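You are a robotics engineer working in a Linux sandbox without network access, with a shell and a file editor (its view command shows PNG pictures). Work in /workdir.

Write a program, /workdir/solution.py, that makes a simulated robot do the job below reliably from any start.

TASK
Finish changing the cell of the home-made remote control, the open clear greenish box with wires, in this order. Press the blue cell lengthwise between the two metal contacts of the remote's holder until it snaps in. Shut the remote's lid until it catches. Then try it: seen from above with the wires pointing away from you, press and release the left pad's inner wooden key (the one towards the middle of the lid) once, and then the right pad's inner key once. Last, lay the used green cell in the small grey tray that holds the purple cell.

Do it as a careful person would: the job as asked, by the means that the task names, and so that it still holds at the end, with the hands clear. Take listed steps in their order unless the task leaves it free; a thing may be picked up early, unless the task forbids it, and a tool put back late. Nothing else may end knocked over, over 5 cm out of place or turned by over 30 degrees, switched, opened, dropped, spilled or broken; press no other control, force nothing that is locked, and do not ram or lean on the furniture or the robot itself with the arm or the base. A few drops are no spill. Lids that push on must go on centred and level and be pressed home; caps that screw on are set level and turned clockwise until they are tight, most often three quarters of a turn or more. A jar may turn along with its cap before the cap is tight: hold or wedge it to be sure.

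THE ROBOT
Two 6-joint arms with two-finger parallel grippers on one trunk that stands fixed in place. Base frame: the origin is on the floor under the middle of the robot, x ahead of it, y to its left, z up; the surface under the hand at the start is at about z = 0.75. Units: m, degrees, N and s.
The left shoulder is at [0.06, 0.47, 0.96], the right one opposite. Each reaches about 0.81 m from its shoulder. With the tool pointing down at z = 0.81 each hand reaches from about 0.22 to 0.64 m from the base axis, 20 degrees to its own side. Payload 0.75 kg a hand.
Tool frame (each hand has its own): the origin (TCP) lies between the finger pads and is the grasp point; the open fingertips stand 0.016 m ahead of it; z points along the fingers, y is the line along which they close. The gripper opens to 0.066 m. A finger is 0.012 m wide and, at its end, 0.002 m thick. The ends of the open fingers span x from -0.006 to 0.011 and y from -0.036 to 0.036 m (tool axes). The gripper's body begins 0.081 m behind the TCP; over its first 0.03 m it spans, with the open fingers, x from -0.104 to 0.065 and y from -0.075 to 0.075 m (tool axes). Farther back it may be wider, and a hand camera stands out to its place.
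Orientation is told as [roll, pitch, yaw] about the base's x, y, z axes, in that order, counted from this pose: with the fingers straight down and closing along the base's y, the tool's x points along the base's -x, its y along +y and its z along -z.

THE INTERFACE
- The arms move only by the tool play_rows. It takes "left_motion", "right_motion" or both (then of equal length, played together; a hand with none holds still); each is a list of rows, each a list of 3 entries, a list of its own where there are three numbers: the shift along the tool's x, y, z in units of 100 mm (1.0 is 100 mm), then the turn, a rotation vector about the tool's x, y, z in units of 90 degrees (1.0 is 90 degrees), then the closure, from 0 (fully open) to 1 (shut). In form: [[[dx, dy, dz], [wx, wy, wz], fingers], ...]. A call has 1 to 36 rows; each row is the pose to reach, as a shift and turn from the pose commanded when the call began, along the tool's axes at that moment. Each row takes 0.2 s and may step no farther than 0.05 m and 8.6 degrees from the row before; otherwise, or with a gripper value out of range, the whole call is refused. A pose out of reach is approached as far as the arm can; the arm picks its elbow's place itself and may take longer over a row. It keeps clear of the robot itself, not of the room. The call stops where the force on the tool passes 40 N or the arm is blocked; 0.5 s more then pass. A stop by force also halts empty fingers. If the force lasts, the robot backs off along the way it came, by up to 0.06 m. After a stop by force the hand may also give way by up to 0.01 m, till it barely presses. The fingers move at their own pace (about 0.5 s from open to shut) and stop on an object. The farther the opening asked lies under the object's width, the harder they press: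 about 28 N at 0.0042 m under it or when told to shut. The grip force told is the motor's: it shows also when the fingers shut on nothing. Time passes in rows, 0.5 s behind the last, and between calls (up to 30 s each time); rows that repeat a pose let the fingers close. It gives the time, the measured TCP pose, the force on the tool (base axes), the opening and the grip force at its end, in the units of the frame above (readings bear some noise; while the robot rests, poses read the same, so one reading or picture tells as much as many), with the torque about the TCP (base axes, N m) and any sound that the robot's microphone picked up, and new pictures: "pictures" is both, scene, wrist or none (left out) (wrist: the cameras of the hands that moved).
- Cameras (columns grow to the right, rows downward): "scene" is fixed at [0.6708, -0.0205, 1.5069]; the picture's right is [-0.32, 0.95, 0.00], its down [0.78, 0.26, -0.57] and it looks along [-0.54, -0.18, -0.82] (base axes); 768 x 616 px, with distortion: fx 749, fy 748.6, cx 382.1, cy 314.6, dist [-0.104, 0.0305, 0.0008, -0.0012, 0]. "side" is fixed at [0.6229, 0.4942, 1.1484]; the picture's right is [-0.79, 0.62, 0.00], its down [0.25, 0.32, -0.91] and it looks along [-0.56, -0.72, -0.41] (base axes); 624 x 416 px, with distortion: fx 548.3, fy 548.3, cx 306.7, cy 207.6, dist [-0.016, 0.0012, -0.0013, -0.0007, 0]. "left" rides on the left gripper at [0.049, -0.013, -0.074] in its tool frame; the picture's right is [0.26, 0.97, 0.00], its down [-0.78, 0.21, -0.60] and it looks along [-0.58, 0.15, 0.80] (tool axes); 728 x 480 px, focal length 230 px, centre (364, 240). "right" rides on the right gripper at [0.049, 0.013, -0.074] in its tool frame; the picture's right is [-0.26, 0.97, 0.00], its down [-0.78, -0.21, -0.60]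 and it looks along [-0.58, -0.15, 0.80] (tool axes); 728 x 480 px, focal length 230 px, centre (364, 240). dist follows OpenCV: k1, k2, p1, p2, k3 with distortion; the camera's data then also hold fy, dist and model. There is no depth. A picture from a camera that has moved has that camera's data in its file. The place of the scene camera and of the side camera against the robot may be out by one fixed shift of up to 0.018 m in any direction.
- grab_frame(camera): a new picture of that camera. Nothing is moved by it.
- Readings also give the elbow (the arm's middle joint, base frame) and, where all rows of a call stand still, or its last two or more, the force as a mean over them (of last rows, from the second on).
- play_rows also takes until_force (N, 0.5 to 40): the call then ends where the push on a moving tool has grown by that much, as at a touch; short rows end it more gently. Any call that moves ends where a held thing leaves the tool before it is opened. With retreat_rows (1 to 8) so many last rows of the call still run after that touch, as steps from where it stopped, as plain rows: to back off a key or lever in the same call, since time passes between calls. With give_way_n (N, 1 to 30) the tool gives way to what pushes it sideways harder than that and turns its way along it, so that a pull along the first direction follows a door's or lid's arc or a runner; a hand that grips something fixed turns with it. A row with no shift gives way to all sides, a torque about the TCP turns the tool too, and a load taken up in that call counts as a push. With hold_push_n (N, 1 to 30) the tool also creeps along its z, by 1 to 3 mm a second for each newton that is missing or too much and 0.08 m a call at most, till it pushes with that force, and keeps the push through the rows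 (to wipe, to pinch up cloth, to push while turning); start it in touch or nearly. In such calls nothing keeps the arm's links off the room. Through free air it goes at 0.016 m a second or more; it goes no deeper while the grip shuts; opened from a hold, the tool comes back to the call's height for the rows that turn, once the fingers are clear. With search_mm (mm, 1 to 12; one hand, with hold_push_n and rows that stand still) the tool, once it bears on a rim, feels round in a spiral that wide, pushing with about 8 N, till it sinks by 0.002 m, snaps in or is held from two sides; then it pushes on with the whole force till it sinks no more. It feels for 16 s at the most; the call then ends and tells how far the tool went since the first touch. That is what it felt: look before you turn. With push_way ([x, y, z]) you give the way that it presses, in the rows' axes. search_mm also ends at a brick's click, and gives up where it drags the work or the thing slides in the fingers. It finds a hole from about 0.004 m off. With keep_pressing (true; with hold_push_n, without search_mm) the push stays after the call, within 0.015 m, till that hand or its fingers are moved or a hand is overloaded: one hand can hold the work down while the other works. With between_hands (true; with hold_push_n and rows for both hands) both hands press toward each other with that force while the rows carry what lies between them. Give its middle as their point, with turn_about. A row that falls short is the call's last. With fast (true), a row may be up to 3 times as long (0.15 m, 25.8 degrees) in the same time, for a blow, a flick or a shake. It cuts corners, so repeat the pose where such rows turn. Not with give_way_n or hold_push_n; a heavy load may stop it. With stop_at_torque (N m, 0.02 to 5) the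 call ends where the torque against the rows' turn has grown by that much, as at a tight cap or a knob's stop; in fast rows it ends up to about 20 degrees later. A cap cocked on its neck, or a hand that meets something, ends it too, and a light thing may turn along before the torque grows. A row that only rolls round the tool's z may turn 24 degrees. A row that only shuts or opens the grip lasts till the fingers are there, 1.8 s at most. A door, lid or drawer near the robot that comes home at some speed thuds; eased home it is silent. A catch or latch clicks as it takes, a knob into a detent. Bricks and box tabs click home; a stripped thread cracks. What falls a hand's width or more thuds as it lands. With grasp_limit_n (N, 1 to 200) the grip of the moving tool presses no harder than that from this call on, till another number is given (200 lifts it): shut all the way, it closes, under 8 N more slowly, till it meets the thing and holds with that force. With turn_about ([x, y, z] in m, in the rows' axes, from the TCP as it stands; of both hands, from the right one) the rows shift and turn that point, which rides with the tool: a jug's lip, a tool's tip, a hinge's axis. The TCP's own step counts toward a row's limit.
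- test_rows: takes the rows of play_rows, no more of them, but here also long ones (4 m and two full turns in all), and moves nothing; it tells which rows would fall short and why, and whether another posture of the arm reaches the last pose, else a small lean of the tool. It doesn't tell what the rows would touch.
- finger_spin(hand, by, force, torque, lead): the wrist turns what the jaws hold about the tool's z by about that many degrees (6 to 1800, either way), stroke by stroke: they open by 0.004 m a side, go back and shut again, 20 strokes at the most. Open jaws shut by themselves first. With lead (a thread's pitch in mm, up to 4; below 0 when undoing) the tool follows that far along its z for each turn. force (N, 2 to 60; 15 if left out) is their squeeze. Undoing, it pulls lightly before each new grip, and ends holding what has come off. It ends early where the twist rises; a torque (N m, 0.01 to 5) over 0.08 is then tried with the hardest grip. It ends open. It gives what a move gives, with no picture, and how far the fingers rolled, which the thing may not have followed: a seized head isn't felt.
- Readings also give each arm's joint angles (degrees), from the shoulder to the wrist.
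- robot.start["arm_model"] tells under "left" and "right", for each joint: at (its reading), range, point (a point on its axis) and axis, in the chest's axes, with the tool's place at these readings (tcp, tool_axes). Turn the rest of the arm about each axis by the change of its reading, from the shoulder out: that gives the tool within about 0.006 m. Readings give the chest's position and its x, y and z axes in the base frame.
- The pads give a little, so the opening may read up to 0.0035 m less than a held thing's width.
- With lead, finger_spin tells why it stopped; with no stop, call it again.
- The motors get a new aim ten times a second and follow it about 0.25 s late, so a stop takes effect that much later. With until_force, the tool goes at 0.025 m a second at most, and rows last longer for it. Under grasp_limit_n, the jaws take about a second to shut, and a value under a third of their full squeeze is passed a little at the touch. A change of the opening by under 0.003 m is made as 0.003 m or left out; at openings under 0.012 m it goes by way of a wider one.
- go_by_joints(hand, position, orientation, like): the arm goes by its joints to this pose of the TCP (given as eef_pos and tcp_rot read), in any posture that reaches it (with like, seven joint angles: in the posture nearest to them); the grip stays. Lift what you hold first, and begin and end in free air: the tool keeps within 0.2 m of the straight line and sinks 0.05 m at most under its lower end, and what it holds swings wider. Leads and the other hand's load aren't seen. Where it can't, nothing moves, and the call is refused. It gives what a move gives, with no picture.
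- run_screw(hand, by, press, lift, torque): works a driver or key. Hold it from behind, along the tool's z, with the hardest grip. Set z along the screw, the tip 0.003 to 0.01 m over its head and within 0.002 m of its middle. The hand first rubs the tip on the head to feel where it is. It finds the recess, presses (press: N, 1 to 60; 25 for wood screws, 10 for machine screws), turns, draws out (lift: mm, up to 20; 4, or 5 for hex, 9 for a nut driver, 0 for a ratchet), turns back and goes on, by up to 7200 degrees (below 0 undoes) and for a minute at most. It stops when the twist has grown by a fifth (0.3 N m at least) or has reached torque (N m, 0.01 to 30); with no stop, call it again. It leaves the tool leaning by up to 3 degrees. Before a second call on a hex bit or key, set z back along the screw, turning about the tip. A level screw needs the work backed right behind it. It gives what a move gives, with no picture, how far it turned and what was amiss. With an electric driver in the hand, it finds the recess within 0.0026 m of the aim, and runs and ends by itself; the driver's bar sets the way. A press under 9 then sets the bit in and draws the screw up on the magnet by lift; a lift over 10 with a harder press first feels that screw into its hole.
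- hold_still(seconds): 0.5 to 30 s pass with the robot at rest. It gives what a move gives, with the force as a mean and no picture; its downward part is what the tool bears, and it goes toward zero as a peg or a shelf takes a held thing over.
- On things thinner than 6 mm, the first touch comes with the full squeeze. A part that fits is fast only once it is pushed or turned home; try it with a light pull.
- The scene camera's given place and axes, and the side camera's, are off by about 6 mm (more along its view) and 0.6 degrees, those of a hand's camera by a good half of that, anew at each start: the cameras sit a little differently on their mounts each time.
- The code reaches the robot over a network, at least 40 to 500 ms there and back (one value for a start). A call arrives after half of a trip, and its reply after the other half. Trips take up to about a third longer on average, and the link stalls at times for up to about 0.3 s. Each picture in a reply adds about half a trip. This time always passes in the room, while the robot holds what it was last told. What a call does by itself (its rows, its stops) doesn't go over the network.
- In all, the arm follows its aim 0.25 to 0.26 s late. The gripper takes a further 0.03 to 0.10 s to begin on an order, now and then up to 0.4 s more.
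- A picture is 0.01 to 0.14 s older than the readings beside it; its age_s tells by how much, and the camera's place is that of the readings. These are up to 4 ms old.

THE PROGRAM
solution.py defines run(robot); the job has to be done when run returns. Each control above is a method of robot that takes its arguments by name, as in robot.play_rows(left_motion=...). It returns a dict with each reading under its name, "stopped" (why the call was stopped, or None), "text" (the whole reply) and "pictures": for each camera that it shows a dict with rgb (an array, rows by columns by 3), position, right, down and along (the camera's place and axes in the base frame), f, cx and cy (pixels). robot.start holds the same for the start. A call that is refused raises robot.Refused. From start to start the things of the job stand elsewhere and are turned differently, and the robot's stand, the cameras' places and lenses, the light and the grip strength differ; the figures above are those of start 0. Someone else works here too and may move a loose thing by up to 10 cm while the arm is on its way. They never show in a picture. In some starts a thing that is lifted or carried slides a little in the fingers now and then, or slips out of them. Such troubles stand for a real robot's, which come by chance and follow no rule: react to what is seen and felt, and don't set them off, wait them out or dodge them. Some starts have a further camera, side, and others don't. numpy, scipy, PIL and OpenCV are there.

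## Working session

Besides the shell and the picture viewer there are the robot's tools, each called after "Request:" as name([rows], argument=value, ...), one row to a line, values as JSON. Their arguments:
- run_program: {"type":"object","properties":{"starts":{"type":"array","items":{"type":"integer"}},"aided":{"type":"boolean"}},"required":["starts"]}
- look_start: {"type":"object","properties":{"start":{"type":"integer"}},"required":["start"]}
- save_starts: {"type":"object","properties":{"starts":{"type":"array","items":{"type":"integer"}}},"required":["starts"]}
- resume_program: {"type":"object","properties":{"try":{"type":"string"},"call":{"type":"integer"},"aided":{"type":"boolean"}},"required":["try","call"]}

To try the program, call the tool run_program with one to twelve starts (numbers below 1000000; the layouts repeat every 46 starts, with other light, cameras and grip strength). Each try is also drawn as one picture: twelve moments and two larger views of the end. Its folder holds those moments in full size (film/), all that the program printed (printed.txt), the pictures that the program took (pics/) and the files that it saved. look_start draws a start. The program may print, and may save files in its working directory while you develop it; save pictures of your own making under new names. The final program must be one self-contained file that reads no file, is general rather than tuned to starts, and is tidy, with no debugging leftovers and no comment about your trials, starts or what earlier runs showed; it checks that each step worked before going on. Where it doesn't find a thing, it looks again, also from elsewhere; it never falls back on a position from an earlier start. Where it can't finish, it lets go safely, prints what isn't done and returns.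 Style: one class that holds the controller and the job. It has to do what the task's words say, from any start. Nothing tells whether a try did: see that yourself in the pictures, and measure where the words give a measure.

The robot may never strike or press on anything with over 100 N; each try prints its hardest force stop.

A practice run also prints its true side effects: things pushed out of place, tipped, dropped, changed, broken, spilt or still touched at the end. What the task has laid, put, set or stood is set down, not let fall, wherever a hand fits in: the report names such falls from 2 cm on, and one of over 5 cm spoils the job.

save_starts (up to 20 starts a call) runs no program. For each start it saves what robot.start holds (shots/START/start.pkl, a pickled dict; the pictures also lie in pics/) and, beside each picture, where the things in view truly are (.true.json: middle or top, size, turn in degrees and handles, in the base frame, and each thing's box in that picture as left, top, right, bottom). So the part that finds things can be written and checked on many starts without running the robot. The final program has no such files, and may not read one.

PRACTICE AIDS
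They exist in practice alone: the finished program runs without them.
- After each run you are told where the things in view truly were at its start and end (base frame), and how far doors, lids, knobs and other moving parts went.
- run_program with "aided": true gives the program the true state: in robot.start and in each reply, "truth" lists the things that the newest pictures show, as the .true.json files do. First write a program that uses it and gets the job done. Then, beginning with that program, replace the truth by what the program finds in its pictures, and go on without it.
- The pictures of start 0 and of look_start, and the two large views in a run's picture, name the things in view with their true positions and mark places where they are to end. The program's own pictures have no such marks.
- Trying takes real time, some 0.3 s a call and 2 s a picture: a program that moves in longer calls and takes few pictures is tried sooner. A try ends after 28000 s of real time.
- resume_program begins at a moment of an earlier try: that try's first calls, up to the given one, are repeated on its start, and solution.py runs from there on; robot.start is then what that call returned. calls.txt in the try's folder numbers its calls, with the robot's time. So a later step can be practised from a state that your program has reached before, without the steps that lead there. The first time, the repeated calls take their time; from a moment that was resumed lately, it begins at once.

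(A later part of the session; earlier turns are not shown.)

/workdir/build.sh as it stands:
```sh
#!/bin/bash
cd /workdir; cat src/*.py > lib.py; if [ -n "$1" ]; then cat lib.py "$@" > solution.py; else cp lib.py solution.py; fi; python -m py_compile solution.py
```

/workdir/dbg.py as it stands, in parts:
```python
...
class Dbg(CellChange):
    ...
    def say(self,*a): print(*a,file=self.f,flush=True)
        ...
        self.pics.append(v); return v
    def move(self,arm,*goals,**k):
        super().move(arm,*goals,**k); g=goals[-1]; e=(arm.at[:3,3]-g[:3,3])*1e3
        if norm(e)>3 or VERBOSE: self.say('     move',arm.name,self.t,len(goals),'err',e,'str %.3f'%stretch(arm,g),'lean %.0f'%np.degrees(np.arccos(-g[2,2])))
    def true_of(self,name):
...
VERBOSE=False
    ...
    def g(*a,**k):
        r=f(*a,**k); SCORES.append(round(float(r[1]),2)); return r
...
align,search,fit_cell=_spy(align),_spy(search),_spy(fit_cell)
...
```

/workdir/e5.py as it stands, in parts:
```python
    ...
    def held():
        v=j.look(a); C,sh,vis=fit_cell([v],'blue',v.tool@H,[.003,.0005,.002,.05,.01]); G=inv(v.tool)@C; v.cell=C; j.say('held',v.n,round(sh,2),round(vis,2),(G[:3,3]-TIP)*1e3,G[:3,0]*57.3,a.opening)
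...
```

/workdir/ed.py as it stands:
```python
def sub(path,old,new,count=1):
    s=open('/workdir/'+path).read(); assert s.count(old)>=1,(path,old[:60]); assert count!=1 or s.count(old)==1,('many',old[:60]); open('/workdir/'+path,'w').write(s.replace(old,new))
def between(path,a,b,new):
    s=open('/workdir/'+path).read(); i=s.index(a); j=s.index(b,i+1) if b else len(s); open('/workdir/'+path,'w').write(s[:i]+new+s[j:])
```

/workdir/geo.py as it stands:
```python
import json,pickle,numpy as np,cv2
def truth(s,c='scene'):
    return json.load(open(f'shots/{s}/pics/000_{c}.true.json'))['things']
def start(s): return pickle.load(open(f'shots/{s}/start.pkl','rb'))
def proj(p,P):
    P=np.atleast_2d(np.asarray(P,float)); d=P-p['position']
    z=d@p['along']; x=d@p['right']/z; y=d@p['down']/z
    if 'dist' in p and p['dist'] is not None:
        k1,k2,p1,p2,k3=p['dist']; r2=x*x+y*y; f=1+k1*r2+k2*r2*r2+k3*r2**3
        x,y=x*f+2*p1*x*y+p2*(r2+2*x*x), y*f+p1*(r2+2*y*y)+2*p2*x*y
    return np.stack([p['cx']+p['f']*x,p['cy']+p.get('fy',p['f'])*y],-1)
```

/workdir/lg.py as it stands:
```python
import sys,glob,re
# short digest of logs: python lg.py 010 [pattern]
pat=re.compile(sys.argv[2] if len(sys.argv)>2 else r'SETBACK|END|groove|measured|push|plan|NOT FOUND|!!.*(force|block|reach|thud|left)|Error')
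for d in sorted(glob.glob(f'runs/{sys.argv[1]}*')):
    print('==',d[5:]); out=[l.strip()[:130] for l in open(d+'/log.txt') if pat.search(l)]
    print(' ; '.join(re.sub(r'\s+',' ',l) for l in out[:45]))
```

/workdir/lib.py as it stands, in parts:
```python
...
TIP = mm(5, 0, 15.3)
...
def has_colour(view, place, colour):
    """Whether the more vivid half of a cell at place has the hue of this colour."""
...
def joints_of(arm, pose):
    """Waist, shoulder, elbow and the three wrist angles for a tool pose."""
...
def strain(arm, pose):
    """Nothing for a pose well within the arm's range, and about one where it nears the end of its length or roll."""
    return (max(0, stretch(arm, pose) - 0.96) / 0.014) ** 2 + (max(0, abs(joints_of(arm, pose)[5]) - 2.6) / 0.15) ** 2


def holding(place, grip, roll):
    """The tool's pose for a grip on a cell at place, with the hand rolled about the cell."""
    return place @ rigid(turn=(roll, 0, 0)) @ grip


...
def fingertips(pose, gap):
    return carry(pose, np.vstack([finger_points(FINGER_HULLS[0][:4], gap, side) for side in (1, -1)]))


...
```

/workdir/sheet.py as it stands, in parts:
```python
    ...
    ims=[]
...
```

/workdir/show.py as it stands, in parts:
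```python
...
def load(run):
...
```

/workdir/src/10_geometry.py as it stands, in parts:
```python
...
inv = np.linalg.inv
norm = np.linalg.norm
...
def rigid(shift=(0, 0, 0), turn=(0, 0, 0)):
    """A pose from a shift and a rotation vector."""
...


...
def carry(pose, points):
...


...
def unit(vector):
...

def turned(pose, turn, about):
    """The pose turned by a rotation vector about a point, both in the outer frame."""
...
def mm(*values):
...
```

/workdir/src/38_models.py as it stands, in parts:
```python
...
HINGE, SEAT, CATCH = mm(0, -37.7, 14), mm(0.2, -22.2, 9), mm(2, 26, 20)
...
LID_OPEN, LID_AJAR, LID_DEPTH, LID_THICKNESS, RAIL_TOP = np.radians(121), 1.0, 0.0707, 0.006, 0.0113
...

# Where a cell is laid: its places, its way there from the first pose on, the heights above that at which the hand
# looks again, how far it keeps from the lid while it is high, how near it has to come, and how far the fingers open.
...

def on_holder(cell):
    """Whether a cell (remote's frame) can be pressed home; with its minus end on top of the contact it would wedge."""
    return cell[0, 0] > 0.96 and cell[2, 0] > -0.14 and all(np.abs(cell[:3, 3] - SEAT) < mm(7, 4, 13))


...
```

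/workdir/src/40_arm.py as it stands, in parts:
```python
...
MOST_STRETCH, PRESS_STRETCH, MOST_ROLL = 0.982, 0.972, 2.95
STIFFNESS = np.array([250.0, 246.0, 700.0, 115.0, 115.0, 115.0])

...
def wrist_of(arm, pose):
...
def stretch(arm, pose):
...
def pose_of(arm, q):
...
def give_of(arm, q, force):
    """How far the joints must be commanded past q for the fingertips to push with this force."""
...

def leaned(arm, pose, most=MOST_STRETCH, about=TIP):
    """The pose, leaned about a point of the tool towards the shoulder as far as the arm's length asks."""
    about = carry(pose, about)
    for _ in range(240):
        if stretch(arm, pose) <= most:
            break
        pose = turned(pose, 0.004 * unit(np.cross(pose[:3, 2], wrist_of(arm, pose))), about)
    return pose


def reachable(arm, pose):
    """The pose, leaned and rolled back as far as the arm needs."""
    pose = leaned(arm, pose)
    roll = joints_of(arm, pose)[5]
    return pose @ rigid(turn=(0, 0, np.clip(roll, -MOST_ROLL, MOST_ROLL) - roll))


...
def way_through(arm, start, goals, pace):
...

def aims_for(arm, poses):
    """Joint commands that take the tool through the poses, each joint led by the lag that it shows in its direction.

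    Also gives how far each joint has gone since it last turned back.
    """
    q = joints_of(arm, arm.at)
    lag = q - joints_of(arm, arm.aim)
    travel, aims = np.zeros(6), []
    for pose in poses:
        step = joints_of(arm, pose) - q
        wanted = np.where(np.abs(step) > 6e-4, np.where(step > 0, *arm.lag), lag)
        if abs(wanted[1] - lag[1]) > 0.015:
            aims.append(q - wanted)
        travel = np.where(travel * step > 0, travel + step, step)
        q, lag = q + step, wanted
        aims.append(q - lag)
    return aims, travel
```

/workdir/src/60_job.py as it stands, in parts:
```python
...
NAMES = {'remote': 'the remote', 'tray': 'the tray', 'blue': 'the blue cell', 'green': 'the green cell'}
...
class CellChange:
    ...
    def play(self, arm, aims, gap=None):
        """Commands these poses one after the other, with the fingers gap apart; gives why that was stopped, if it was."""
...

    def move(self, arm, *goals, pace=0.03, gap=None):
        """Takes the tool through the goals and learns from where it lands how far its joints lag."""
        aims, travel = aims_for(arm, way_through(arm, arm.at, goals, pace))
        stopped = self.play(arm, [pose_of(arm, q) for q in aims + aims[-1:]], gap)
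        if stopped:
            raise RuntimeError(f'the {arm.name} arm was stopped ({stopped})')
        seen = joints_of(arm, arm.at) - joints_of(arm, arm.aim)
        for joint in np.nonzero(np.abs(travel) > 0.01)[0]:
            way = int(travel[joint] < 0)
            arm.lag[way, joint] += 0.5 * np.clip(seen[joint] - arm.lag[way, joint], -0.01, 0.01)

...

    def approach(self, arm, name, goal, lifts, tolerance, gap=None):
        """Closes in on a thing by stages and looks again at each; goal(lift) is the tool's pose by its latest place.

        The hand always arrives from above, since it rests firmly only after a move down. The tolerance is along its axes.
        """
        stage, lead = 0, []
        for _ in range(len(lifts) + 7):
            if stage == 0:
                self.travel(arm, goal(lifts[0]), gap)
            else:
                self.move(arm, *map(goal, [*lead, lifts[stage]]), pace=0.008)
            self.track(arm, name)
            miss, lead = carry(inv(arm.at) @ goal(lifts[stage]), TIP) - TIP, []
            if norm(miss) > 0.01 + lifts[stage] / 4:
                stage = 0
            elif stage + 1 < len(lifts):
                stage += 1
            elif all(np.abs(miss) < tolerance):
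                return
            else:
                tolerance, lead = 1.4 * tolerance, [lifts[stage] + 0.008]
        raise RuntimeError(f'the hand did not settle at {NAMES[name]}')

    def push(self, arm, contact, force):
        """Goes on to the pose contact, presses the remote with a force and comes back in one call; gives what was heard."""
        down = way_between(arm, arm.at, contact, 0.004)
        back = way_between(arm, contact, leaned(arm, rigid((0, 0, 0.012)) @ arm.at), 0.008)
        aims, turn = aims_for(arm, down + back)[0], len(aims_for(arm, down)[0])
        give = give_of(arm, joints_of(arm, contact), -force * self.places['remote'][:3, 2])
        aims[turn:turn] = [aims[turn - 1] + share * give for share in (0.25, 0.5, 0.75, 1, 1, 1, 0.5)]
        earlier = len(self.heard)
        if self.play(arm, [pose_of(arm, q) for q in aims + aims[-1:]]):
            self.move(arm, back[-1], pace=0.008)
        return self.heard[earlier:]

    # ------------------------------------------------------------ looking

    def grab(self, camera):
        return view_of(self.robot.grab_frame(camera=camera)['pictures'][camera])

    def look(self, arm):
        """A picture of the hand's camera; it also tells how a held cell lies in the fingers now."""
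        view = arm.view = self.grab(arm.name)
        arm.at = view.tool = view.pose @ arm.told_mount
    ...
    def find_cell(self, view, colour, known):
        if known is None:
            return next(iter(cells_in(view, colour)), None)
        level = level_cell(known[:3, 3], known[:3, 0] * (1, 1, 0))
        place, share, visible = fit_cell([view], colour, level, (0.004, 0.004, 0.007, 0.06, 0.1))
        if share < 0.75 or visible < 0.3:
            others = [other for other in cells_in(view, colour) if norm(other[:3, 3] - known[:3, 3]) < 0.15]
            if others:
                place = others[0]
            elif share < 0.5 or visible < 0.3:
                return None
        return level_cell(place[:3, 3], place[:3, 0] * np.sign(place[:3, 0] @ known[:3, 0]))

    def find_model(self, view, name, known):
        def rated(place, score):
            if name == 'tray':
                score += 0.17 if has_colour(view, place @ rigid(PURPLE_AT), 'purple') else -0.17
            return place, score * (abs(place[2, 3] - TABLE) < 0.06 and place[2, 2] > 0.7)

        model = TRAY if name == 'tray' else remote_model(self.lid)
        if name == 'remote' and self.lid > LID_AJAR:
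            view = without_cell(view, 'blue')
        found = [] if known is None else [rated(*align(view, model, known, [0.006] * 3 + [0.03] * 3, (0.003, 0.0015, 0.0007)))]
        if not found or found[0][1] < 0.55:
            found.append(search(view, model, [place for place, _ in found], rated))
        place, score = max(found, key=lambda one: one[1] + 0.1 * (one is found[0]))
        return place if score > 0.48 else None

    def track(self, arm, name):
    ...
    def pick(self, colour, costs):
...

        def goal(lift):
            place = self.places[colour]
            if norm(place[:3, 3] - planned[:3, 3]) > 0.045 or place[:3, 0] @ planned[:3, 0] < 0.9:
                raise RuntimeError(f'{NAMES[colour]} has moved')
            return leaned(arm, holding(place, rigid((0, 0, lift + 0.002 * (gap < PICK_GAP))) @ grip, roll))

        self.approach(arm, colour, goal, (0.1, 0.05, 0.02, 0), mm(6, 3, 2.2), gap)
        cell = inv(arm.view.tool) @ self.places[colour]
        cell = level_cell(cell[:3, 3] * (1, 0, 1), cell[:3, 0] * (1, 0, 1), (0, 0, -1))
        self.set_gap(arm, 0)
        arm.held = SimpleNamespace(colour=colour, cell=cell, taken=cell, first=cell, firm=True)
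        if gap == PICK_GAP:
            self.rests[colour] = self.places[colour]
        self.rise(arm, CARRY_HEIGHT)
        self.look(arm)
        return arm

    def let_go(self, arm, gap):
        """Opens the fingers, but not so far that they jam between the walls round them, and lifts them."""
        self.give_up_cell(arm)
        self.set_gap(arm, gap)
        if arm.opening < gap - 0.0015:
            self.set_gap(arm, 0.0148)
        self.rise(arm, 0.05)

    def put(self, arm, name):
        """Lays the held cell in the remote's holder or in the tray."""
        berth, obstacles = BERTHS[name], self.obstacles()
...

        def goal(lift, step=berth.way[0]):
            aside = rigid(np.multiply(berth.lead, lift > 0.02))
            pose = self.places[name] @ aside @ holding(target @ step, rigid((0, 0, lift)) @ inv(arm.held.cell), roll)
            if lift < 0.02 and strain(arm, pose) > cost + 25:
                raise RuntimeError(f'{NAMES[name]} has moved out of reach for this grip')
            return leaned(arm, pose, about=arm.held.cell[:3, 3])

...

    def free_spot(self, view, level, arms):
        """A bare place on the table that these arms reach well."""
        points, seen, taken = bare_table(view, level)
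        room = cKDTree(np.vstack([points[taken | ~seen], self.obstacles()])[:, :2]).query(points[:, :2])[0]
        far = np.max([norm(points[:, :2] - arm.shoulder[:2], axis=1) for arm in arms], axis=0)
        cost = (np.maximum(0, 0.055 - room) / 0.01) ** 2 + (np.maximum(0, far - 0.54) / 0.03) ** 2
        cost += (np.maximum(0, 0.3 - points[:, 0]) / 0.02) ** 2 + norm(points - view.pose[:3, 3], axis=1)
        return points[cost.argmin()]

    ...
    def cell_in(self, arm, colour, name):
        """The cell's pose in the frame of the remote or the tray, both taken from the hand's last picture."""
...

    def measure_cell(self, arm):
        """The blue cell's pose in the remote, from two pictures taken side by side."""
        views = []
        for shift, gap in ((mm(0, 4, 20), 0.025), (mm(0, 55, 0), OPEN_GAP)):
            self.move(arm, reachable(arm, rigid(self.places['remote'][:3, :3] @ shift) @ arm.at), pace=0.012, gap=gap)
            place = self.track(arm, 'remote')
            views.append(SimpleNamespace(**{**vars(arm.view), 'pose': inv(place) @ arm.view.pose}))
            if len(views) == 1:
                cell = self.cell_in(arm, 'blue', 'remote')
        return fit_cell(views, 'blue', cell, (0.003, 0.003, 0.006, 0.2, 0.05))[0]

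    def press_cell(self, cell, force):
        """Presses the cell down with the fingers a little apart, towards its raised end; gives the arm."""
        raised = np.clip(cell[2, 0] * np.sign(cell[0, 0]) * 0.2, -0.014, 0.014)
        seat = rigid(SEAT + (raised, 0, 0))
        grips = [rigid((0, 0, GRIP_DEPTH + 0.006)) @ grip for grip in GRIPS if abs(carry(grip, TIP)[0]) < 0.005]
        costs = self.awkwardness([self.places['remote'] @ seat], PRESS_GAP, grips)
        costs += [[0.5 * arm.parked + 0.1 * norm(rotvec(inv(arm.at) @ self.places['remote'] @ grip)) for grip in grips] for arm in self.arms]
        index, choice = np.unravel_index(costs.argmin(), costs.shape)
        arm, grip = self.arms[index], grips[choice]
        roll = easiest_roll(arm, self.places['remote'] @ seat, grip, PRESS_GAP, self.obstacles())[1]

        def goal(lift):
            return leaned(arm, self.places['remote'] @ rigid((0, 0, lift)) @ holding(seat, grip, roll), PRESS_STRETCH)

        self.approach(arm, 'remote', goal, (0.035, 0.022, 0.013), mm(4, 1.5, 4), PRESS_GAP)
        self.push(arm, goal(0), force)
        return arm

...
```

View /workdir/v/a.png

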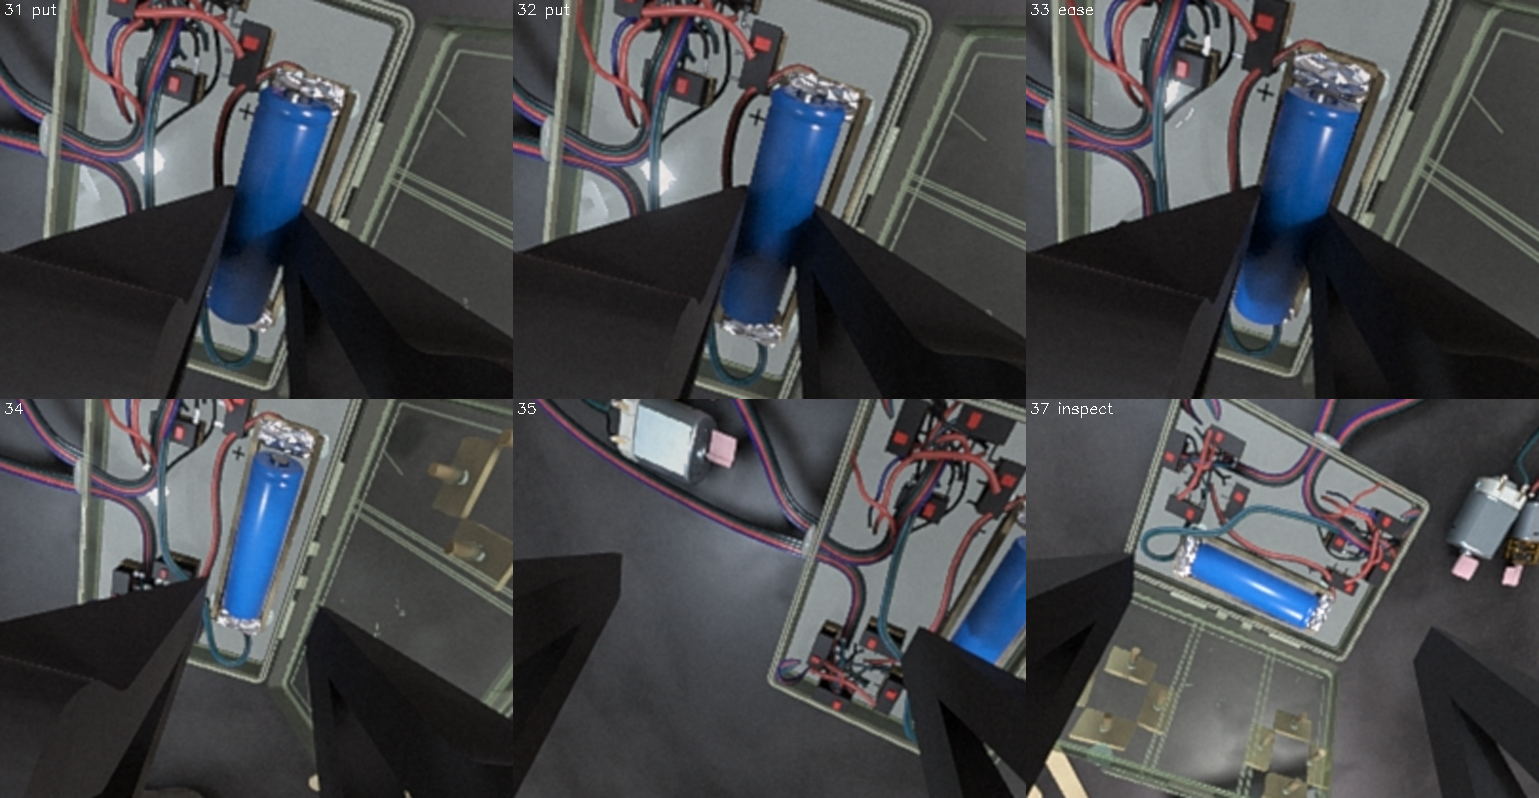

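```bash
cd /workdir
python - <<'E'
from show import *
L=load('016_start28'); arm=L['arms'][0]
np.set_printoptions(precision=2,suppress=True)
prev=None
for c in L['calls']:
    if 92<c['t']<113 or 160<c['t']<178:
        at,aim,op=c['arms']['left']; q=np.degrees(joints_of(arm,at)); qa=np.degrees(joints_of(arm,aim))
        print('%.1f'%c['t'],c['tag'],'dq',q-prev if prev is not None else '', 'lag',q-qa,'z %.1f'%(carry(at,TIP)[2]*1e3-750)); prev=q
print(np.degrees(arm.lag))
E
```

```text
93.9 put dq  lag [-0.22  0.39  0.9   0.3  -0.39  0.17] z 34.6
96.0 put dq [ -0.96  18.34 -34.41  -0.62  11.58  -7.09] lag [-0.01  0.38  1.17  0.3  -0.07  0.07] z 28.5
98.5 put dq [ -4.95   1.58   0.14  -2.36 -20.62  -6.94] lag [ 0.21 -0.1   1.96 -0.16 -0.24  0.23] z 35.8
100.8 put dq [-5.01 -1.43 -1.48  1.22 18.2  -8.3 ] lag [ 0.11  2.62  1.1   0.15 -0.39  0.11] z 37.8
102.4 put dq [ 1.12 -0.08  2.63 -2.53  2.97  2.35] lag [-0.17  2.96  0.32  0.45 -0.41 -0.2 ] z 23.5
103.7 put dq [-1.3   0.99 -1.46  3.35 -0.15 -2.54] lag [ 0.29  0.53  0.86 -0.36  0.21  0.43] z 18.2
105.1 put dq [-0.57 -0.08 -0.75  1.29 -0.19 -0.83] lag [ 0.27  2.6   0.1  -0.18  0.35  0.47] z 22.6
106.9 put dq [ 0.85  0.18  1.05 -2.83 -1.22  1.27] lag [ 0.24 -0.16  1.43 -0.01 -0.62  0.26] z 17.5
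109.2 ease dq [-3.19 -0.64  0.23 11.36  0.08 -5.32] lag [ 0.07  2.72 -0.19 -0.37  0.23  0.13] z 17.2
110.8 put dq [-0.02 -0.19  0.38  0.42 -0.2  -0.09] lag [0.05 2.53 0.19 0.05 0.03 0.04] z 17.1
112.1 put dq [-0.01 -4.92  4.34  0.02  1.07 -0.03] lag [-0.03  2.67  1.    0.07 -0.88 -0.03] z 44.9
161.1 put dq [ 1.09  3.93 -5.98 -3.18 -1.68  0.31] lag [-0.16  0.2   1.28  0.33 -0.02 -0.11] z 39.1
162.5 put dq [-0.35  0.98 -0.92  0.49  2.93 -1.66] lag [ 0.23  0.24  1.35 -0.03 -0.52  0.14] z 31.3
163.7 put dq [-0.33  0.36  1.42  0.52 -1.79 -0.19] lag [ 0.22  0.11  1.42 -0.13 -0.83  0.56] z 20.1
164.8 put dq [ 0.64  0.56 -0.7  -2.31 -0.2   0.94] lag [-0.12  0.22  1.45  0.2  -0.41 -0.15] z 19.0
167.0 put dq [ 0.55 -0.08  0.02 -2.03  0.87  1.8 ] lag [ 0.25  0.09  0.4  -0.22  0.43  0.43] z 20.2
169.2 put dq [ 0.22  0.61 -0.25 -0.68 -0.38 -0.21] lag [0.1  0.56 0.35 0.03 0.52 0.17] z 15.6
171.4 put dq [-0.81 -0.24 -0.75  1.99  0.25 -1.99] lag [ 0.06  0.5   0.8  -0.1   0.15 -0.16] z 21.4
174.2 ease dq [-1.41  0.21 -0.14  6.7   0.16 -2.3 ] lag [ 0.14  0.59  0.49 -0.44  0.2   0.16] z 18.0
176.2 put dq [-0.01 -0.07  0.17  0.   -0.11 -0.01] lag [ 0.13  0.52  0.67 -0.44  0.09  0.15] z 17.8
177.7 put dq [-0.01 -5.83  5.32  0.19  0.52  0.06] lag [ 0.13  2.18  1.91 -0.25 -1.05  0.22] z 50.4
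[[-0.18  0.28 -0.04  0.02  0.06 -0.16]
 [ 0.18  2.73  0.8   0.06  0.07  0.1 ]]
```

```bash
cd /workdir; grep -n "put left remote\|put right remote\|raise_lid" runs/016_start1/log.txt; awk '/put (left|right) remote/{p=1} /raise_lid/{p=0} p' runs/016_start1/log.txt | grep -v "^     move\|stops so far" | cut -c1-200 | head -70; python lg.py 016 'measured|push|EASE' | cut -c1-900
```

```text
31:put left remote t=65/34
123:put left remote t=207/147
155:raise_lid left t=252/185
put left remote t=65/34
   18 left remote [0.83] 0.1s d[-2.7 -2.5 -1.1] tip[-11.6   2.8  37.6] cell[-2.4  3.2 42.6] [0.6 9. ] true[-1.3  3.4 42. ] lid 120 rc [603 100] -55
   19 left remote [0.81] 0.1s d[ 0.2 -0.8  0.8] tip[-13.  -20.4  22.4] cell[ -3.7 -20.1  27. ] [0.4 9.8] true[ -3.  -19.9  27. ] lid 120 rc [603 100] -55
   20 left remote [0.8] 0.1s d[ 0.2  0.1 -0.2] tip[ -8.4 -21.6  17.9] cell[  1.  -21.3  22.6] [-0.1  8.5] true[  1.5 -20.6  22. ] lid 120 rc [603 100] -55
   21 left remote [0.8] 0.1s d[-0.3 -0.2  0. ] tip[ -5.5 -21.6  14.1] cell[  3.9 -21.3  18.9] [0.1 8.6] true[  3.7 -20.9  19. ] lid 120 rc [603 100] -55
   22 left remote [0.79] 0.1s d[-0.8  2.6  0.2] tip[ -8.5 -22.4  17.9] cell[  1.5 -22.2  21. ] [0.2 1.2] true[  1.7 -22.   21. ] lid 121 rc [601 102] -55
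   EASE True
   23 left remote [0.82] 0.1s d[ 0.1  0.9 -0.5] tip[-21.6 -18.7  67.8] lid 121 rc [601 102] -55
   23 left blue [0.96] 0.0s d[-1.2  2.6 -6.8] tip[-17.1   1.7  54.5]
   cell_in [ -0.5 -22.4  14.8] [57.1 -1.9  4.4] true [  0.3 -22.2  15. ] 17
   24 left remote [0.82] 0.1s d[-0.9  0.7 -1.4] tip[-21.3  35.5  68.3] lid 121 rc [601 102] -55
   measured 0.98 [ -0.3 -22.4  14.5] [56.3 -1.2 10.6]
press_cell 12 t=100/66
   25 left remote [0.8] 0.1s d[ 1.2 -0.9  1.4] tip[ 12.6 -23.4  42. ] lid 121 rc [601 102] -55
   26 left remote [0.78] 0.1s d[-0.8 -0.6  0.1] tip[ 12.5 -21.3  29.1] lid 121 rc [601 102] -55
   27 left remote [0.79] 0.1s d[0.2 0.1 0.6] tip[ 14.5 -22.9  25.3] lid 121 rc [601 102] -55
   push 12 '' lean 24
   28 left remote [0.82] 0.1s d[ 2.2 -1.4 -0.3] tip[  9.2 -17.   53.7] lid 121 rc [603 100] -55
   28 left blue [0.98] 0.0s d[ 1.5 -2.2 -4.4] tip[12.2  5.3 43.1]
   cell_in [ -0.5 -22.9  10. ] [57.1 -2.1  3.6] true [  0.3 -22.2  14. ] 19
   29 left remote [0.8] 0.1s d[-0.9  0.2 -1.4] tip[ 7.6 38.7 54.3] lid 121 rc [603 100] -55
   measured 0.94 [ -0.6 -22.3  13.4] [55.6  0.1 13.9]
press_cell 17 t=114/78
   30 left remote [0.79] 0.1s d[ 1.3 -0.3  1.4] tip[ 14.6 -24.2  48.4] lid 121 rc [603 100] -55
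   31 left remote [0.79] 0.1s d[-0.3 -0.3  0.2] tip[ 16.2 -20.5  38.5] lid 121 rc [603 100] -55
   32 left remote [0.79] 0.1s d[-0.1 -0.3  0.3] tip[ 14.3 -22.3  30.5] lid 121 rc [603 100] -55
   push 17 '' lean 24
   33 left remote [0.81] 0.1s d[ 1.3 -1.6 -0.6] tip[ 12.8 -16.7  59.9] lid 121 rc [604  97] -55
   33 left blue [0.96] 0.0s d[ 1.2 -2.1 -1.5] tip[15.9  5.4 50.6]
   cell_in [ -0.7 -22.8   8.6] [57.2 -2.2  3. ] true [ -0.5 -21.6  14. ] 21
   34 left remote [0.8] 0.1s d[-1.   0.  -1.2] tip[10.2 40.2 57.9] lid 121 rc [604  97] -55
   measured 0.89 [ -0.4 -22.4  11.5] [57.2 -2.5  2.8]
press_cell 22 t=130/91
   35 left remote [0.77] 0.1s d[ 1.3 -0.5  0.8] tip[ 12.6 -22.7  51. ] lid 121 rc [604  97] -55
   36 left remote [0.79] 0.1s d[-0.4 -0.6 -0.3] tip[  9.6 -22.5  34.5] lid 121 rc [604  97] -55
   37 left remote [0.79] 0.1s d[-0.2 -0.1  0.6] tip[ 12.2 -21.4  28.3] lid 121 rc [604  97] -55
   push 22 '' lean 25
   38 left remote [0.81] 0.1s d[ 2.2 -0.1 -0.1] tip[ 11.  -17.2  61.2] lid 121 rc [606  96] -55
   38 left blue [0.96] 0.0s d[ 1.8 -1.7  0.8] tip[13.7  4.8 51.2]
   cell_in [ -0.5 -23.1   9.6] [57.2 -2.1  2.8] true [ -0.5 -21.6  14. ] 18
   39 left remote [0.81] 0.1s d[-1.4  0.4 -1.4] tip[ 9.3 39.9 65.1] lid 121 rc [606  96] -55
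   measured 0.96 [ -0.5 -22.4  13.4] [55.6  0.1 14. ]
press_cell 27 t=145/102
   40 left remote [0.77] 0.1s d[ 1.6 -0.5  2.2] tip[ 15.3 -26.3  50.1] lid 121 rc [606  96] -55
   41 left remote [0.79] 0.1s d[-0.1 -0.2 -0.1] tip[ 15.8 -22.9  42.5] lid 121 rc [606  96] -55
   42 left remote [0.77] 0.1s d[-0.3 -0.6 -0.2] tip[ 11.6 -21.8  24.9] lid 121 rc [606  96] -55
   43 left remote [0.76] 0.1s d[0.1 0.4 0.6] tip[ 14.9 -24.   25.7] lid 121 rc [606  96] -55
   push 27 '' lean 24
   44 left remote [0.81] 0.1s d[ 2.9 -2.2 -0.7] tip[ 12.3 -19.3  53.8] lid 122 rc [609  94] -55
   44 left blue [1.0] 0.0s d[ 2.7 -2.5 -0.6] tip[15.3  2.8 44.4]
   cell_in [ -0.7 -23.1   8.7] [57.2 -1.2  3.1] true [ -0.2 -23.   14. ] 18
   45 left remote [0.82] 0.1s d[-1.2  0.4 -1.2] tip[11.3 35.9 53.1] lid 122 rc [609  94] -55
   measured 0.9 [ -0.8 -22.6  12.9] [55.3  0.4 15. ]
SETBACK 163.1 RuntimeError('the blue cell did not snap in')
recover t=163/115
inspect remote t=166/116
   46 left remote [0.84] 0.1s d[1.9 1.4 1.3] tip[ 12.4   0.2 105. ] lid 122 rc [609  94] -55
uncover_cell t=168/119
 inspect blue t=168/119
   47 left blue [0.96] 0.0s d[2.2 3.3 8.3] tip[-1.2  9.5 75.5]
find_plus_end left t=179/124
     groove 47 axis [ 0.5 -0.9] 0.22
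pick blue t=179/125
   plan left total 4.2 here 2.8 side 1.0 off 2 pitch 20 roll 0
   48 left blue [1.0] 0.0s d[-0.9 -1.5 -5.5] tip[ -0.7   1.1 108.2]
   49 left blue [1.0] 0.0s d[-0.8 -1.6 -0.4] tip[ 0.5  2.9 49.1]
   50 left blue [0.95] 0.0s d[-0.3 -0.8  0.9] tip[ 2.3 -1.3 19.7]
   51 left blue [0.81] 0.0s d[ 1.  -1.4  1.2] tip[ 0.1 -0.7  0.1]
   52 left blue [0.79] 0.0s d[ 0.5  0.  -0.2] tip[-0.1 -0.3  0.3]
   53 left blue [0.8] 0.0s d[ 0.3 -0.8 -0.1] tip[ 1.8 -0.2  0.3]
== 016_start1
EASE True ; measured 0.98 [ -0.3 -22.4 14.5] [56.3 -1.2 10.6] ; push 12 '' lean 24 ; measured 0.94 [ -0.6 -22.3 13.4] [55.6 0.1 13.9] ; push 17 '' lean 24 ; measured 0.89 [ -0.4 -22.4 11.5] [57.2 -2.5 2.8] ; push 22 '' lean 25 ; measured 0.96 [ -0.5 -22.4 13.4] [55.6 0.1 14. ] ; push 27 '' lean 24 ; measured 0.9 [ -0.8 -22.6 12.9] [55.3 0.4 15. ] ; EASE True ; measured 1.0 [ 0.1 -22. 14.1] [57.2 0.6 2.6] ; push 12 'snap' lean 24 ; measured 0.97 [ 0. -22. 10.7] [57.3 0.7 -0.4] ; push 10 'click' lean 26 ; push 8 'click, click, click, click' lean 15 ; push 8 'click, click, click, click' lean 25 ; !! 373.8 stopped in row 6 (left hand): the held thing left the tool; the commanded pose is now the measured one {'stopped in row 6 ; SETBACK 374.8 RuntimeError('the left arm was stopped (stopped in row 6 (left hand): the held thing left the tool; the commanded po
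== 016_start12
EASE True ; measured 1.0 [ -0.5 -22.3 13.5] [57.3 1.3 0.3] ; push 12 'snap' lean 2 ; measured 1.0 [ -0.3 -22.1 8.7] [57.3 0.4 0.3] ; push 10 'click' lean 11 ; push 8 'click, click' lean 3 ; push 8 'click, click' lean 2
== 016_start22
EASE True ; measured 0.89 [ 1.2 -22.6 13.6] [57.2 -2.2 -1.9] ; push 12 'snap' lean 22 ; measured 0.88 [ 1.1 -22.6 8.8] [57. -1.8 -5.2] ; !! 269.1 stopped in row 3 (right hand): the held thing left the tool; the commanded pose is now the measured one {'stopped in row  ; push 10 'click' lean 27 ; push 8 'click, click' lean 16 ; push 8 'click, click, click, click' lean 17
== 016_start28
EASE True ; measured 0.87 [ -3.1 -22.1 11.8] [54. 0. 19.1] ; EASE True ; measured 0.87 [ -2.9 -22. 11.2] [53.6 2.1 20.2]
== 016_start31
!! 98.1 stopped in row 7 (right hand): the force on the tool passed its limit at 40 N (the readings are from after the stop); the  ; SETBACK 99.1 RuntimeError('the right arm was stopped (stopped in row 7 (right hand): the force on the tool passed its limit at 40 
== 016_start7
EASE True ; measured 0.98 [ -0.6 -22.4 13.2] [57.3 0.5 2.1] ; push 12 '' lean 17 ; measured 0.97 [ -0.5 -22.5 9.6] [57.3 1.3 -1. ] ; push 17 'snap' lean 19 ; measured 0.96 [ -0.6 -22.1 8.9] [57.3 1. 1. ] ; push 10 'click' lean 9 ; push 8 'click, click, click, click' lean 15 ; push 8 'click, click' lean 7
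== 016_start9
EASE True ; measured 0.84 [ 1.8 -22.9 14. ] [57.2 -0.8 -3.9] ; push 12 '' lean 17 ; measured 0.81 [ 1.7 -22.5 11. ] [57.3 -1.6 -0.6] ; push 17 'snap' lean 18 ; measured 0.73 [ 1.8 -22.9 7.4] [57.1 -1.2 -4.4] ; !! 191.5 stopped in row 4 (left hand): the held thing left the tool; the commanded pose is now the measured one {'stopped in row 4 ; !! 195.5 stopped in row 2 (left hand): the held thing left the tool; the commanded pose is now the measured one {'stopped in row 2 ; push 10 'click' lean 11 ; push 8 'click, click, click, click' lean 5 ; push 8 'click, click, click, click' lean 11
```

```bash
cd /workdir; cat s9.py | head -30; cat s4.py | head -30; cat res.py x2.py | head -60
```

```text
from show import *
import glob
def rect(v,R,z=.014,g=.0004,h=(75,60)):
    X,Y=np.meshgrid(np.arange(-h[0],h[0],g*1e3),np.arange(h[1],-h[1],-g*1e3))
    px=project(v,carry(inv(v.pose)@R,np.stack([X/1e3,Y/1e3,0*X+z],-1))).astype(np.float32)
    return cv2.remap(v.rgb,px,None,cv2.INTER_CUBIC),cv2.remap(v.free,px,None,cv2.INTER_LINEAR)
if __name__=='__main__':
    ims=[]
    for run,ns in (('010_start9',(5,18,19)),('013_start22',(5,)),('010_start22',(5,)),('013_start1',(5,)),('013_start2',(5,44))):
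        P=load(run)['pics']
        for n in ns:
            im,f=rect(P[n],P[n].found['remote']); im=np.ascontiguousarray(np.clip(im[...,::-1]*1.15,0,255).astype(np.uint8)); cv2.putText(im,f'{run[4:]} {n}',(3,14),0,.5,(255,255,255),1); ims.append(im)
    sheet(ims,'v/a.png',4)
from show import *
import json,glob
from geo import truth
def things(s):
    T={}
    for f in glob.glob(f'shots/{s}/pics/*.true.json'):
        d=json.load(open(f)); d=d if isinstance(d,list) else d.get('things',d)
        for t in d:
            n=t['name']
            if n=='lithium cell': n='purple' if t['centre'][2]>.759 and t['centre'][1]>0.03 and abs(t['yaw']+89)<3 else 'blue' if t['yaw']==-90 and t['centre'][1]<0 else 'green'
            if 'centre' in t: T[n]=t
    return T
def ctl(s):
    J=CellChange(SimpleNamespace(start=pickle.load(open(f'shots/{s}/start.pkl','rb')))); T=things(s)
    for n,k in (('remote','remote control'),('tray','cell tray'),('blue','blue'),('green','green')):
        if k in T: t=T[k]; J.places[n]=rigid(t['centre'] if n in HUES else [*t['centre'][:2],t['foot_top_z'][0]],[0,0,np.radians(t['yaw'])])
    if 'blue' not in J.places and 'tray' in J.places: J.places['blue']=rigid(J.places['tray'][:3,3]*(1,1,0)+(-.04,-.27,.757),(0,0,-np.pi/2))
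    return J
if __name__=='__main__':
  for s in (0,5,7,9,10,11,13,14,19,21,22,25,29,30,33,34,36,38):
    J=ctl(s); P=J.places
    if 'blue' not in P: print(s,'no blue'); continue
    here=J.awkwardness([P['blue']],PICK_GAP); there=J.awkwardness([P['remote']@p for p in BERTHS['remote'].places],.019)
    J.lid=0; g=J.awkwardness([P['green']],PICK_GAP).min() if 'green' in P else -1
    print(s,'blue in R',carry(inv(P['remote']),P['blue'][:3,3])[:2].__mul__(1e3).round(),'here %.1f there %.1f both %.1f green %.1f'%(here.min(),there.min(),(here+there).min(),g),end=' | ' if s%2==0 else '\n')

def resumed(robot,run,loaded,lid=LID_OPEN):
    """controller for a resumed try: camera mounts and lags from the earlier run's log"""
    global J
    now=robot.start; s=int(run.split('start')[-1]); L=pickle.load(open(f'/workdir/runs/{run}/log.pkl','rb'))
    fake=SimpleNamespace(start=pickle.load(open(f'/workdir/shots/{s}/start.pkl','rb')))
    J=Dbg(fake); J.robot=robot; J.read(now); J.loaded=loaded; J.lid=lid
    v=[v for v in L['pics'] if v.t<=now['t']+.01][-1]; J.places={**v.known,**v.found}; J.truth=dict(v.truth)
    for a,b in zip(J.arms,L['arms']):
        a.mount,a.lag=b.mount,b.lag; a.closure=1-a.opening/OPEN_GAP; a.parked=abs(a.at[1,3])>.4
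        if v.cam==a.name and v.held: a.held=SimpleNamespace(**v.held); a.closure=1
        J.take_over(a)
    J.hand=next((a for a in J.arms if a.name==v.cam),None)
    return J
def run(robot):
    t=round(robot.start['t'])
    try: scenario(robot,t)
    finally: J.say('END',J.t); J.save()
def scenario(robot,t):
    J=resumed(robot,'013_start1',False); arm=J.hand; arm.lag=np.radians([[-0.15, 0.4, 0.4, -0.3, -0.2, -0.1], [0.15, 2.9, 0.6, 0.3, 0.2, 0.1]]); J.look(arm); R=J.places['remote']; obst=J.obstacles()
    cell=arm.held.cell; berth=BERTHS['remote']
    cost,roll=easiest_roll(arm,R@berth.places[0],inv(cell),berth.gap,obst)
    goal=leaned(arm,R@rigid(berth.lead)@holding(berth.places[0]@berth.way[0],rigid((0,0,.023))@inv(cell),roll),about=cell[:3,3])
    goals=route(arm,goal,.0125,obst,GRIPPER+[CARRIED]); poses=way_through(arm,arm.at,goals,.018)
    aims=[pose_of(arm,q) for q in aims_for(arm,poses)[0]]
    for k in aims: print(carry(inv(R)@k,TIP)*1e3,end=' ')
    for k in (0,16):
        J.play(arm,aims[k:k+16]); v=J.grab('scene')
        print(k,carry(inv(R)@arm.aim,TIP)*1e3,carry(inv(R)@arm.at,TIP)*1e3,J.truth['remote control lid']['now'],carry(inv(R),J.truth['blue']['centre'])*1e3)
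```

```bash
cd /workdir; mkdir -p old/src_ctx5; cp src/*.py old/src_ctx5/; cat ed.py; python - <<'E'
from ed import *
A='src/40_arm.py'; J='src/60_job.py'; M='src/38_models.py'
between(A,'def leaned(','def reachable(','''def leaned(arm, pose, most=MOST_STRETCH, least=0.0, about=TIP):
    """The pose, leaned about a point of the tool till the arm's stretch lies between least and most."""
    about = carry(pose, about)
    for _ in range(14):
        excess = stretch(arm, pose) - np.clip(stretch(arm, pose), least, most)
        if abs(excess) < 1e-6:
            break
        pose = turned(pose, np.clip(3 * excess, -0.08, 0.08) * unit(np.cross(pose[:3, 2], wrist_of(arm, pose))), about)
    return pose


''')
between(A,'def aims_for(','    """Joint commands','''def joint_way(arm, start, end, pace):
    """Poses on the way from one set of joint angles to another."""
    count = int(max(norm(pose_of(arm, end)[:3, 3] - pose_of(arm, start)[:3, 3]) / pace, np.abs(end - start).max() / 0.1)) + 1
    return [pose_of(arm, start + share * (end - start)) for share in np.arange(1, count + 1) / count]


def fine_way(arm, start, goal, span, pace):
    """A short way that ends with the shoulder going down, since the hand rests firmly only then.

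    The elbow's friction would throw the hand off, so the tool leans a little instead, if the stretch is near span already.
    """
    span = stretch(arm, start) if abs(span - stretch(arm, start)) < 0.012 else span
    start, end = joints_of(arm, start), joints_of(arm, leaned(arm, goal, span, span))
    if end[1] > start[1] - 0.002:
        return joint_way(arm, start, np.where(SHOULDER, np.maximum(start, end), end), pace)
    return joint_way(arm, start, end - 0.014 * SHOULDER, pace) + joint_way(arm, end - 0.014 * SHOULDER, end, pace / 2)


def aims_for(arm, poses):
''')
sub(A,"STIFFNESS = np.array([250.0, 246.0, 700.0, 115.0, 115.0, 115.0])","STIFFNESS, SHOULDER = np.array([250.0, 246.0, 700.0, 115.0, 115.0, 115.0]), np.eye(6)[1]")
between(J,'    def move(self','        stopped = self.play(','''    def move(self, arm, *goals, pace=0.03, gap=None):
        self.follow(arm, way_through(arm, arm.at, goals, pace), gap)

    def follow(self, arm, poses, gap=None):
        """Takes the tool through the poses and learns from where it lands how far its joints lag."""
        aims, travel = aims_for(arm, poses)
''')
between(J,'    def approach(','    # ------------------------------------------------------------ looking','''    def approach(self, arm, name, goal, lifts, tolerance, gap=None):
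        """Closes in on a thing by stages and looks again at each; goal(lift) is the tool's pose by its latest place.

        The tolerance is along the tool's axes.
        """
        stage = 0
        for _ in range(len(lifts) + 7):
            span = stretch(arm, goal(0))
            if stage == 0:
                self.travel(arm, leaned(arm, goal(lifts[0]), span, span), gap)
            else:
                self.follow(arm, fine_way(arm, arm.at, goal(lifts[stage]), span, 0.008))
            self.track(arm, name)
            miss = carry(inv(arm.at) @ goal(lifts[stage]), TIP) - TIP
            if norm(miss) > 0.01 + lifts[stage] / 4:
                stage = 0
            elif stage + 1 < len(lifts):
                stage += 1
            elif all(np.abs(miss) < tolerance):
                return
            else:
                tolerance = 1.4 * tolerance
        raise RuntimeError(f'the hand did not settle at {NAMES[name]}')

    def push(self, arm, contact, force):
        """Goes on to the pose contact, presses the remote with a force and comes back in one call; gives what was heard."""
        down = fine_way(arm, arm.at, contact, stretch(arm, arm.at), 0.004)
        bottom = joints_of(arm, down[-1])
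        back = joint_way(arm, bottom, joints_of(arm, arm.at) - 0.02 * SHOULDER, 0.008)
        aims, turn = aims_for(arm, down + back)[0], len(aims_for(arm, down)[0])
        give = give_of(arm, bottom, -force * self.places['remote'][:3, 2])
        aims[turn:turn] = [aims[turn - 1] + share * give for share in (0.25, 0.5, 0.75, 1, 1, 1, 0.5)]
        earlier = len(self.heard)
        if self.play(arm, [pose_of(arm, q) for q in aims + aims[-1:]]):
            self.move(arm, back[-1], pace=0.008)
        return self.heard[earlier:]

''')
sub(J,'''        place, score = max(found, key=lambda one: one[1] + 0.1 * (one is found[0]))
        return place if score > 0.48 else None''','''        scores = [score + 0.1 * (known is not None and index == 0) for index, (_, score) in enumerate(found)]
        return found[np.argmax(scores)][0] if max(scores) > 0.48 else None''')
sub(J,"elif share < 0.5 or visible < 0.3:","elif share < 0.3 or visible < 0.3 or not has_colour(view, place, colour):")
between(J,'        def goal(lift, step=berth.way[0]):','    def free_spot(','''        def goal(lift):
            aside = rigid(np.multiply(berth.lead, lift > 0.02))
            pose = self.places[name] @ aside @ holding(target, rigid((0, 0, lift)) @ inv(arm.held.cell), roll)
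            if lift < 0.02 and strain(arm, pose) > cost + 25:
                raise RuntimeError(f'{NAMES[name]} has moved out of reach for this grip')
            return leaned(arm, pose, about=arm.held.cell[:3, 3])

        for _ in range(4):
            self.approach(arm, name, goal, berth.lifts, berth.tolerance)
            if name == 'tray' or self.ease_in(arm):
                return self.let_go(arm, berth.gap)
        raise RuntimeError('the blue cell did not go between the contacts')

    def ease_in(self, arm):
        """Swings the lowered minus end against its contact and keeps it there while the cell sinks; tells whether it is in."""
        remote, poses = self.places['remote'], [arm.at]
        hand = inv(remote) @ arm.at
        middle = carry(hand, arm.held.cell[:3, 3])
        for spot in EASE_WAY:
            pose = rigid(spot - middle) @ turned(hand, (0, (middle - spot)[0] / arm.hand, 0), middle)
            spare = max(0, RAIL_TOP - fingertips(pose, arm.opening)[:, 2].min())
            poses += fine_way(arm, poses[-1], remote @ rigid((0, 0, spare)) @ pose, stretch(arm, arm.at), 0.0015)
        self.follow(arm, poses[1:])
        cell = inv(self.track(arm, 'remote')) @ arm.at @ arm.held.cell
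        return abs(cell[0, 3] - SEAT[0]) < 0.002 and cell[2, 3] < 0.0175 and cell[2, 0] > -0.07

''')
between(J,'    def measure_cell(','    def press_cell(','''    def measure_cell(self, arm):
        """The blue cell's pose in the remote, from two pictures taken side by side."""
        views = []
        for shift, gap in ((mm(0, 4, 20), 0.025), (mm(0, 50, 0), 0)):
            back = rigid(self.places['remote'][:3, :3] @ shift) @ arm.at @ rigid((-0.01, 0, 0))
            self.move(arm, reachable(arm, back), pace=0.012, gap=gap)
            place = self.track(arm, 'remote')
            views.append(SimpleNamespace(**{**vars(arm.view), 'pose': inv(place) @ arm.view.pose}))
            if len(views) == 1:
                cell = self.cell_in(arm, 'blue', 'remote')
        sight = cell[:3, 3] - views[0].pose[:3, 3]
        cell[:3, 3] += sight * (SEAT[2] + 0.004 - cell[2, 3]) / sight[2]
        return fit_cell(views, 'blue', cell, (0.003, 0.003, 0.006, 0.2, 0.05))[0]

''')
between(M,'# Where a cell is laid','def on_holder(','''# Where a cell is laid: its places, the heights above them at which the hand looks again, how far it keeps from
# the lid while it is high, how near it has to come, and how far the fingers open.
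BERTHS = {
    'remote': SimpleNamespace(
        places=[rigid(SEAT + mm(3.5, 0, 9.5), (0, -0.125, 0))], lifts=mm(23, 13, 5, 0), lead=mm(0, 20, 0),
        tolerance=mm(2, 1.6, 1.6), gap=0.019),
    'tray': SimpleNamespace(
        places=[rigid(mm(0, -0.5, 12), (0, 0, yaw)) for yaw in (0, np.pi)], lifts=mm(28, 14, 0), lead=0,
        tolerance=mm(5, 2.5, 3), gap=0.018)}
EASE_WAY = SEAT + mm((-3.5, 0, 8.7), (-9.5, 0, 5.5))


''')
E
sed -n 1,20p x1.py; cat > x1.py <<'E'
_ease=Dbg.ease_in
def ease_in(self,arm):
    self.stack.append('ease'); r=_ease(self,arm); self.stack.pop(); self.say('   EASE',r); return r
Dbg.ease_in=ease_in
_lo=leads_over
def leads_over(*a):
    r=_lo(*a)
    if len(r): J.say('   LEADS',len(r),r.min(0)[:2]*1e3,r.max(0)[:2]*1e3)
    return r
E
python - <<'E'
from ed import *
sub('dbg.py',"""    def move(self,arm,*goals,**k):
        super().move(arm,*goals,**k); g=goals[-1]; e=(arm.at[:3,3]-g[:3,3])*1e3
        if norm(e)>3 or VERBOSE: self.say('     move',arm.name,self.t,len(goals),'err',e,""","""    def follow(self,arm,goals,*a,**k):
        super().follow(arm,goals,*a,**k); g=goals[-1]; e=(arm.at[:3,3]-g[:3,3])*1e3
        if norm(e)>3 or VERBOSE or self.tag in('put','ease'): self.say('     move',arm.name,self.t,len(goals),'err',e,""")
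E
./build.sh dbg.py x1.py; grep -n "leaned(" src/*.py | grep -v "def "| cut -c1-170
```

```text
def sub(path,old,new,count=1):
    s=open('/workdir/'+path).read(); assert s.count(old)>=1,(path,old[:60]); assert count!=1 or s.count(old)==1,('many',old[:60]); open('/workdir/'+path,'w').write(s.replace(old,new))
def between(path,a,b,new):
    s=open('/workdir/'+path).read(); i=s.index(a); j=s.index(b,i+1) if b else len(s); open('/workdir/'+path,'w').write(s[:i]+new+s[j:])
_ease=Dbg.ease_in
def ease_in(self,arm,goals):
    self.stack.append('ease'); r=_ease(self,arm,goals); self.stack.pop(); self.say('   EASE',r); return r
Dbg.ease_in=ease_in
_lo=leads_over
def leads_over(*a):
    r=_lo(*a)
    if len(r): J.say('   LEADS',len(r),r.min(0)[:2]*1e3,r.max(0)[:2]*1e3)
    return r
src/40_arm.py:61:    pose = leaned(arm, pose)
src/40_arm.py:80:        pose = leaned(arm, frame(between[:3, 3], between[:3, 2], (-1, 0, 0)), most)
src/40_arm.py:104:    start, end = joints_of(arm, start), joints_of(arm, leaned(arm, goal, span, span))
src/50_plan.py:83:    return min(([leaned(arm, pose) for pose in way] + [goal] for way in ways), key=cost)
src/60_job.py:89:            self.move(arm, leaned(arm, arm.at @ rigid((0, 0, missing / arm.at[2, 2]))), pace=0.012)
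src/60_job.py:129:                self.travel(arm, leaned(arm, goal(lifts[0]), span, span), gap)
src/60_job.py:328:            return leaned(arm, holding(place, rigid((0, 0, lift + 0.002 * (gap < PICK_GAP))) @ grip, roll))
src/60_job.py:360:            return leaned(arm, pose, about=arm.held.cell[:3, 3])
src/60_job.py:447:            pose = leaned(arm, self.places[name] @ tip_at(grip + out * way + (0, 0, lift), side))
src/60_job.py:467:                return leaned(arm, self.places['remote'] @ tip_at(SEAT + (0, ahead, lift - 0.003), side))
src/60_job.py:516:            return leaned(arm, self.places['remote'] @ rigid((0, 0, lift)) @ holding(seat, grip, roll), PRESS_STRETCH)
src/60_job.py:539:        hand = inv(self.places['remote']) @ leaned(arm, end, PRESS_STRETCH)
src/60_job.py:546:            return leaned(arm, self.places['remote'] @ tip_at(point, hand[:3, 0], hand[:3, 2])), max(gap, LID_THICKNESS) + 0.002
src/60_job.py:558:            return leaned(arm, self.places['remote'] @ tip_at(lid_point(np.radians(angle), 0.06, 0.01) + (0, 0, lift), side))
src/60_job.py:575:            pose = leaned(arm, place @ tip_at(point + (0, 0, lift), side), PRESS_STRETCH)
```

```bash
cd /workdir; python - <<'E'
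from ed import *
A='src/40_arm.py'; J='src/60_job.py'
between(A,'def fine_way(','def aims_for(','''def fine_way(arm, start, goal, span, pace, slack=0.002):
    """A short way that ends with the shoulder going down, since the hand rests firmly only then; slack is a rise left out.

    The elbow's friction would throw the hand off, so the tool leans a little instead, if the stretch is near span already.
    """
    span = stretch(arm, start) if abs(span - stretch(arm, start)) < 0.012 else span
    start, end = joints_of(arm, start), joints_of(arm, leaned(arm, goal, span, span))
    if end[1] > start[1] - slack:
        return joint_way(arm, start, np.where(SHOULDER, np.maximum(start, end), end), pace)
    return joint_way(arm, start, end - 0.014 * SHOULDER, pace) + joint_way(arm, end - 0.014 * SHOULDER, end, pace / 2)


''')
sub(J,"stretch(arm, arm.at), 0.0015)","stretch(arm, arm.at), 0.0015, np.inf)")
E
./build.sh dbg.py x1.py
```

```text
(no output)
```

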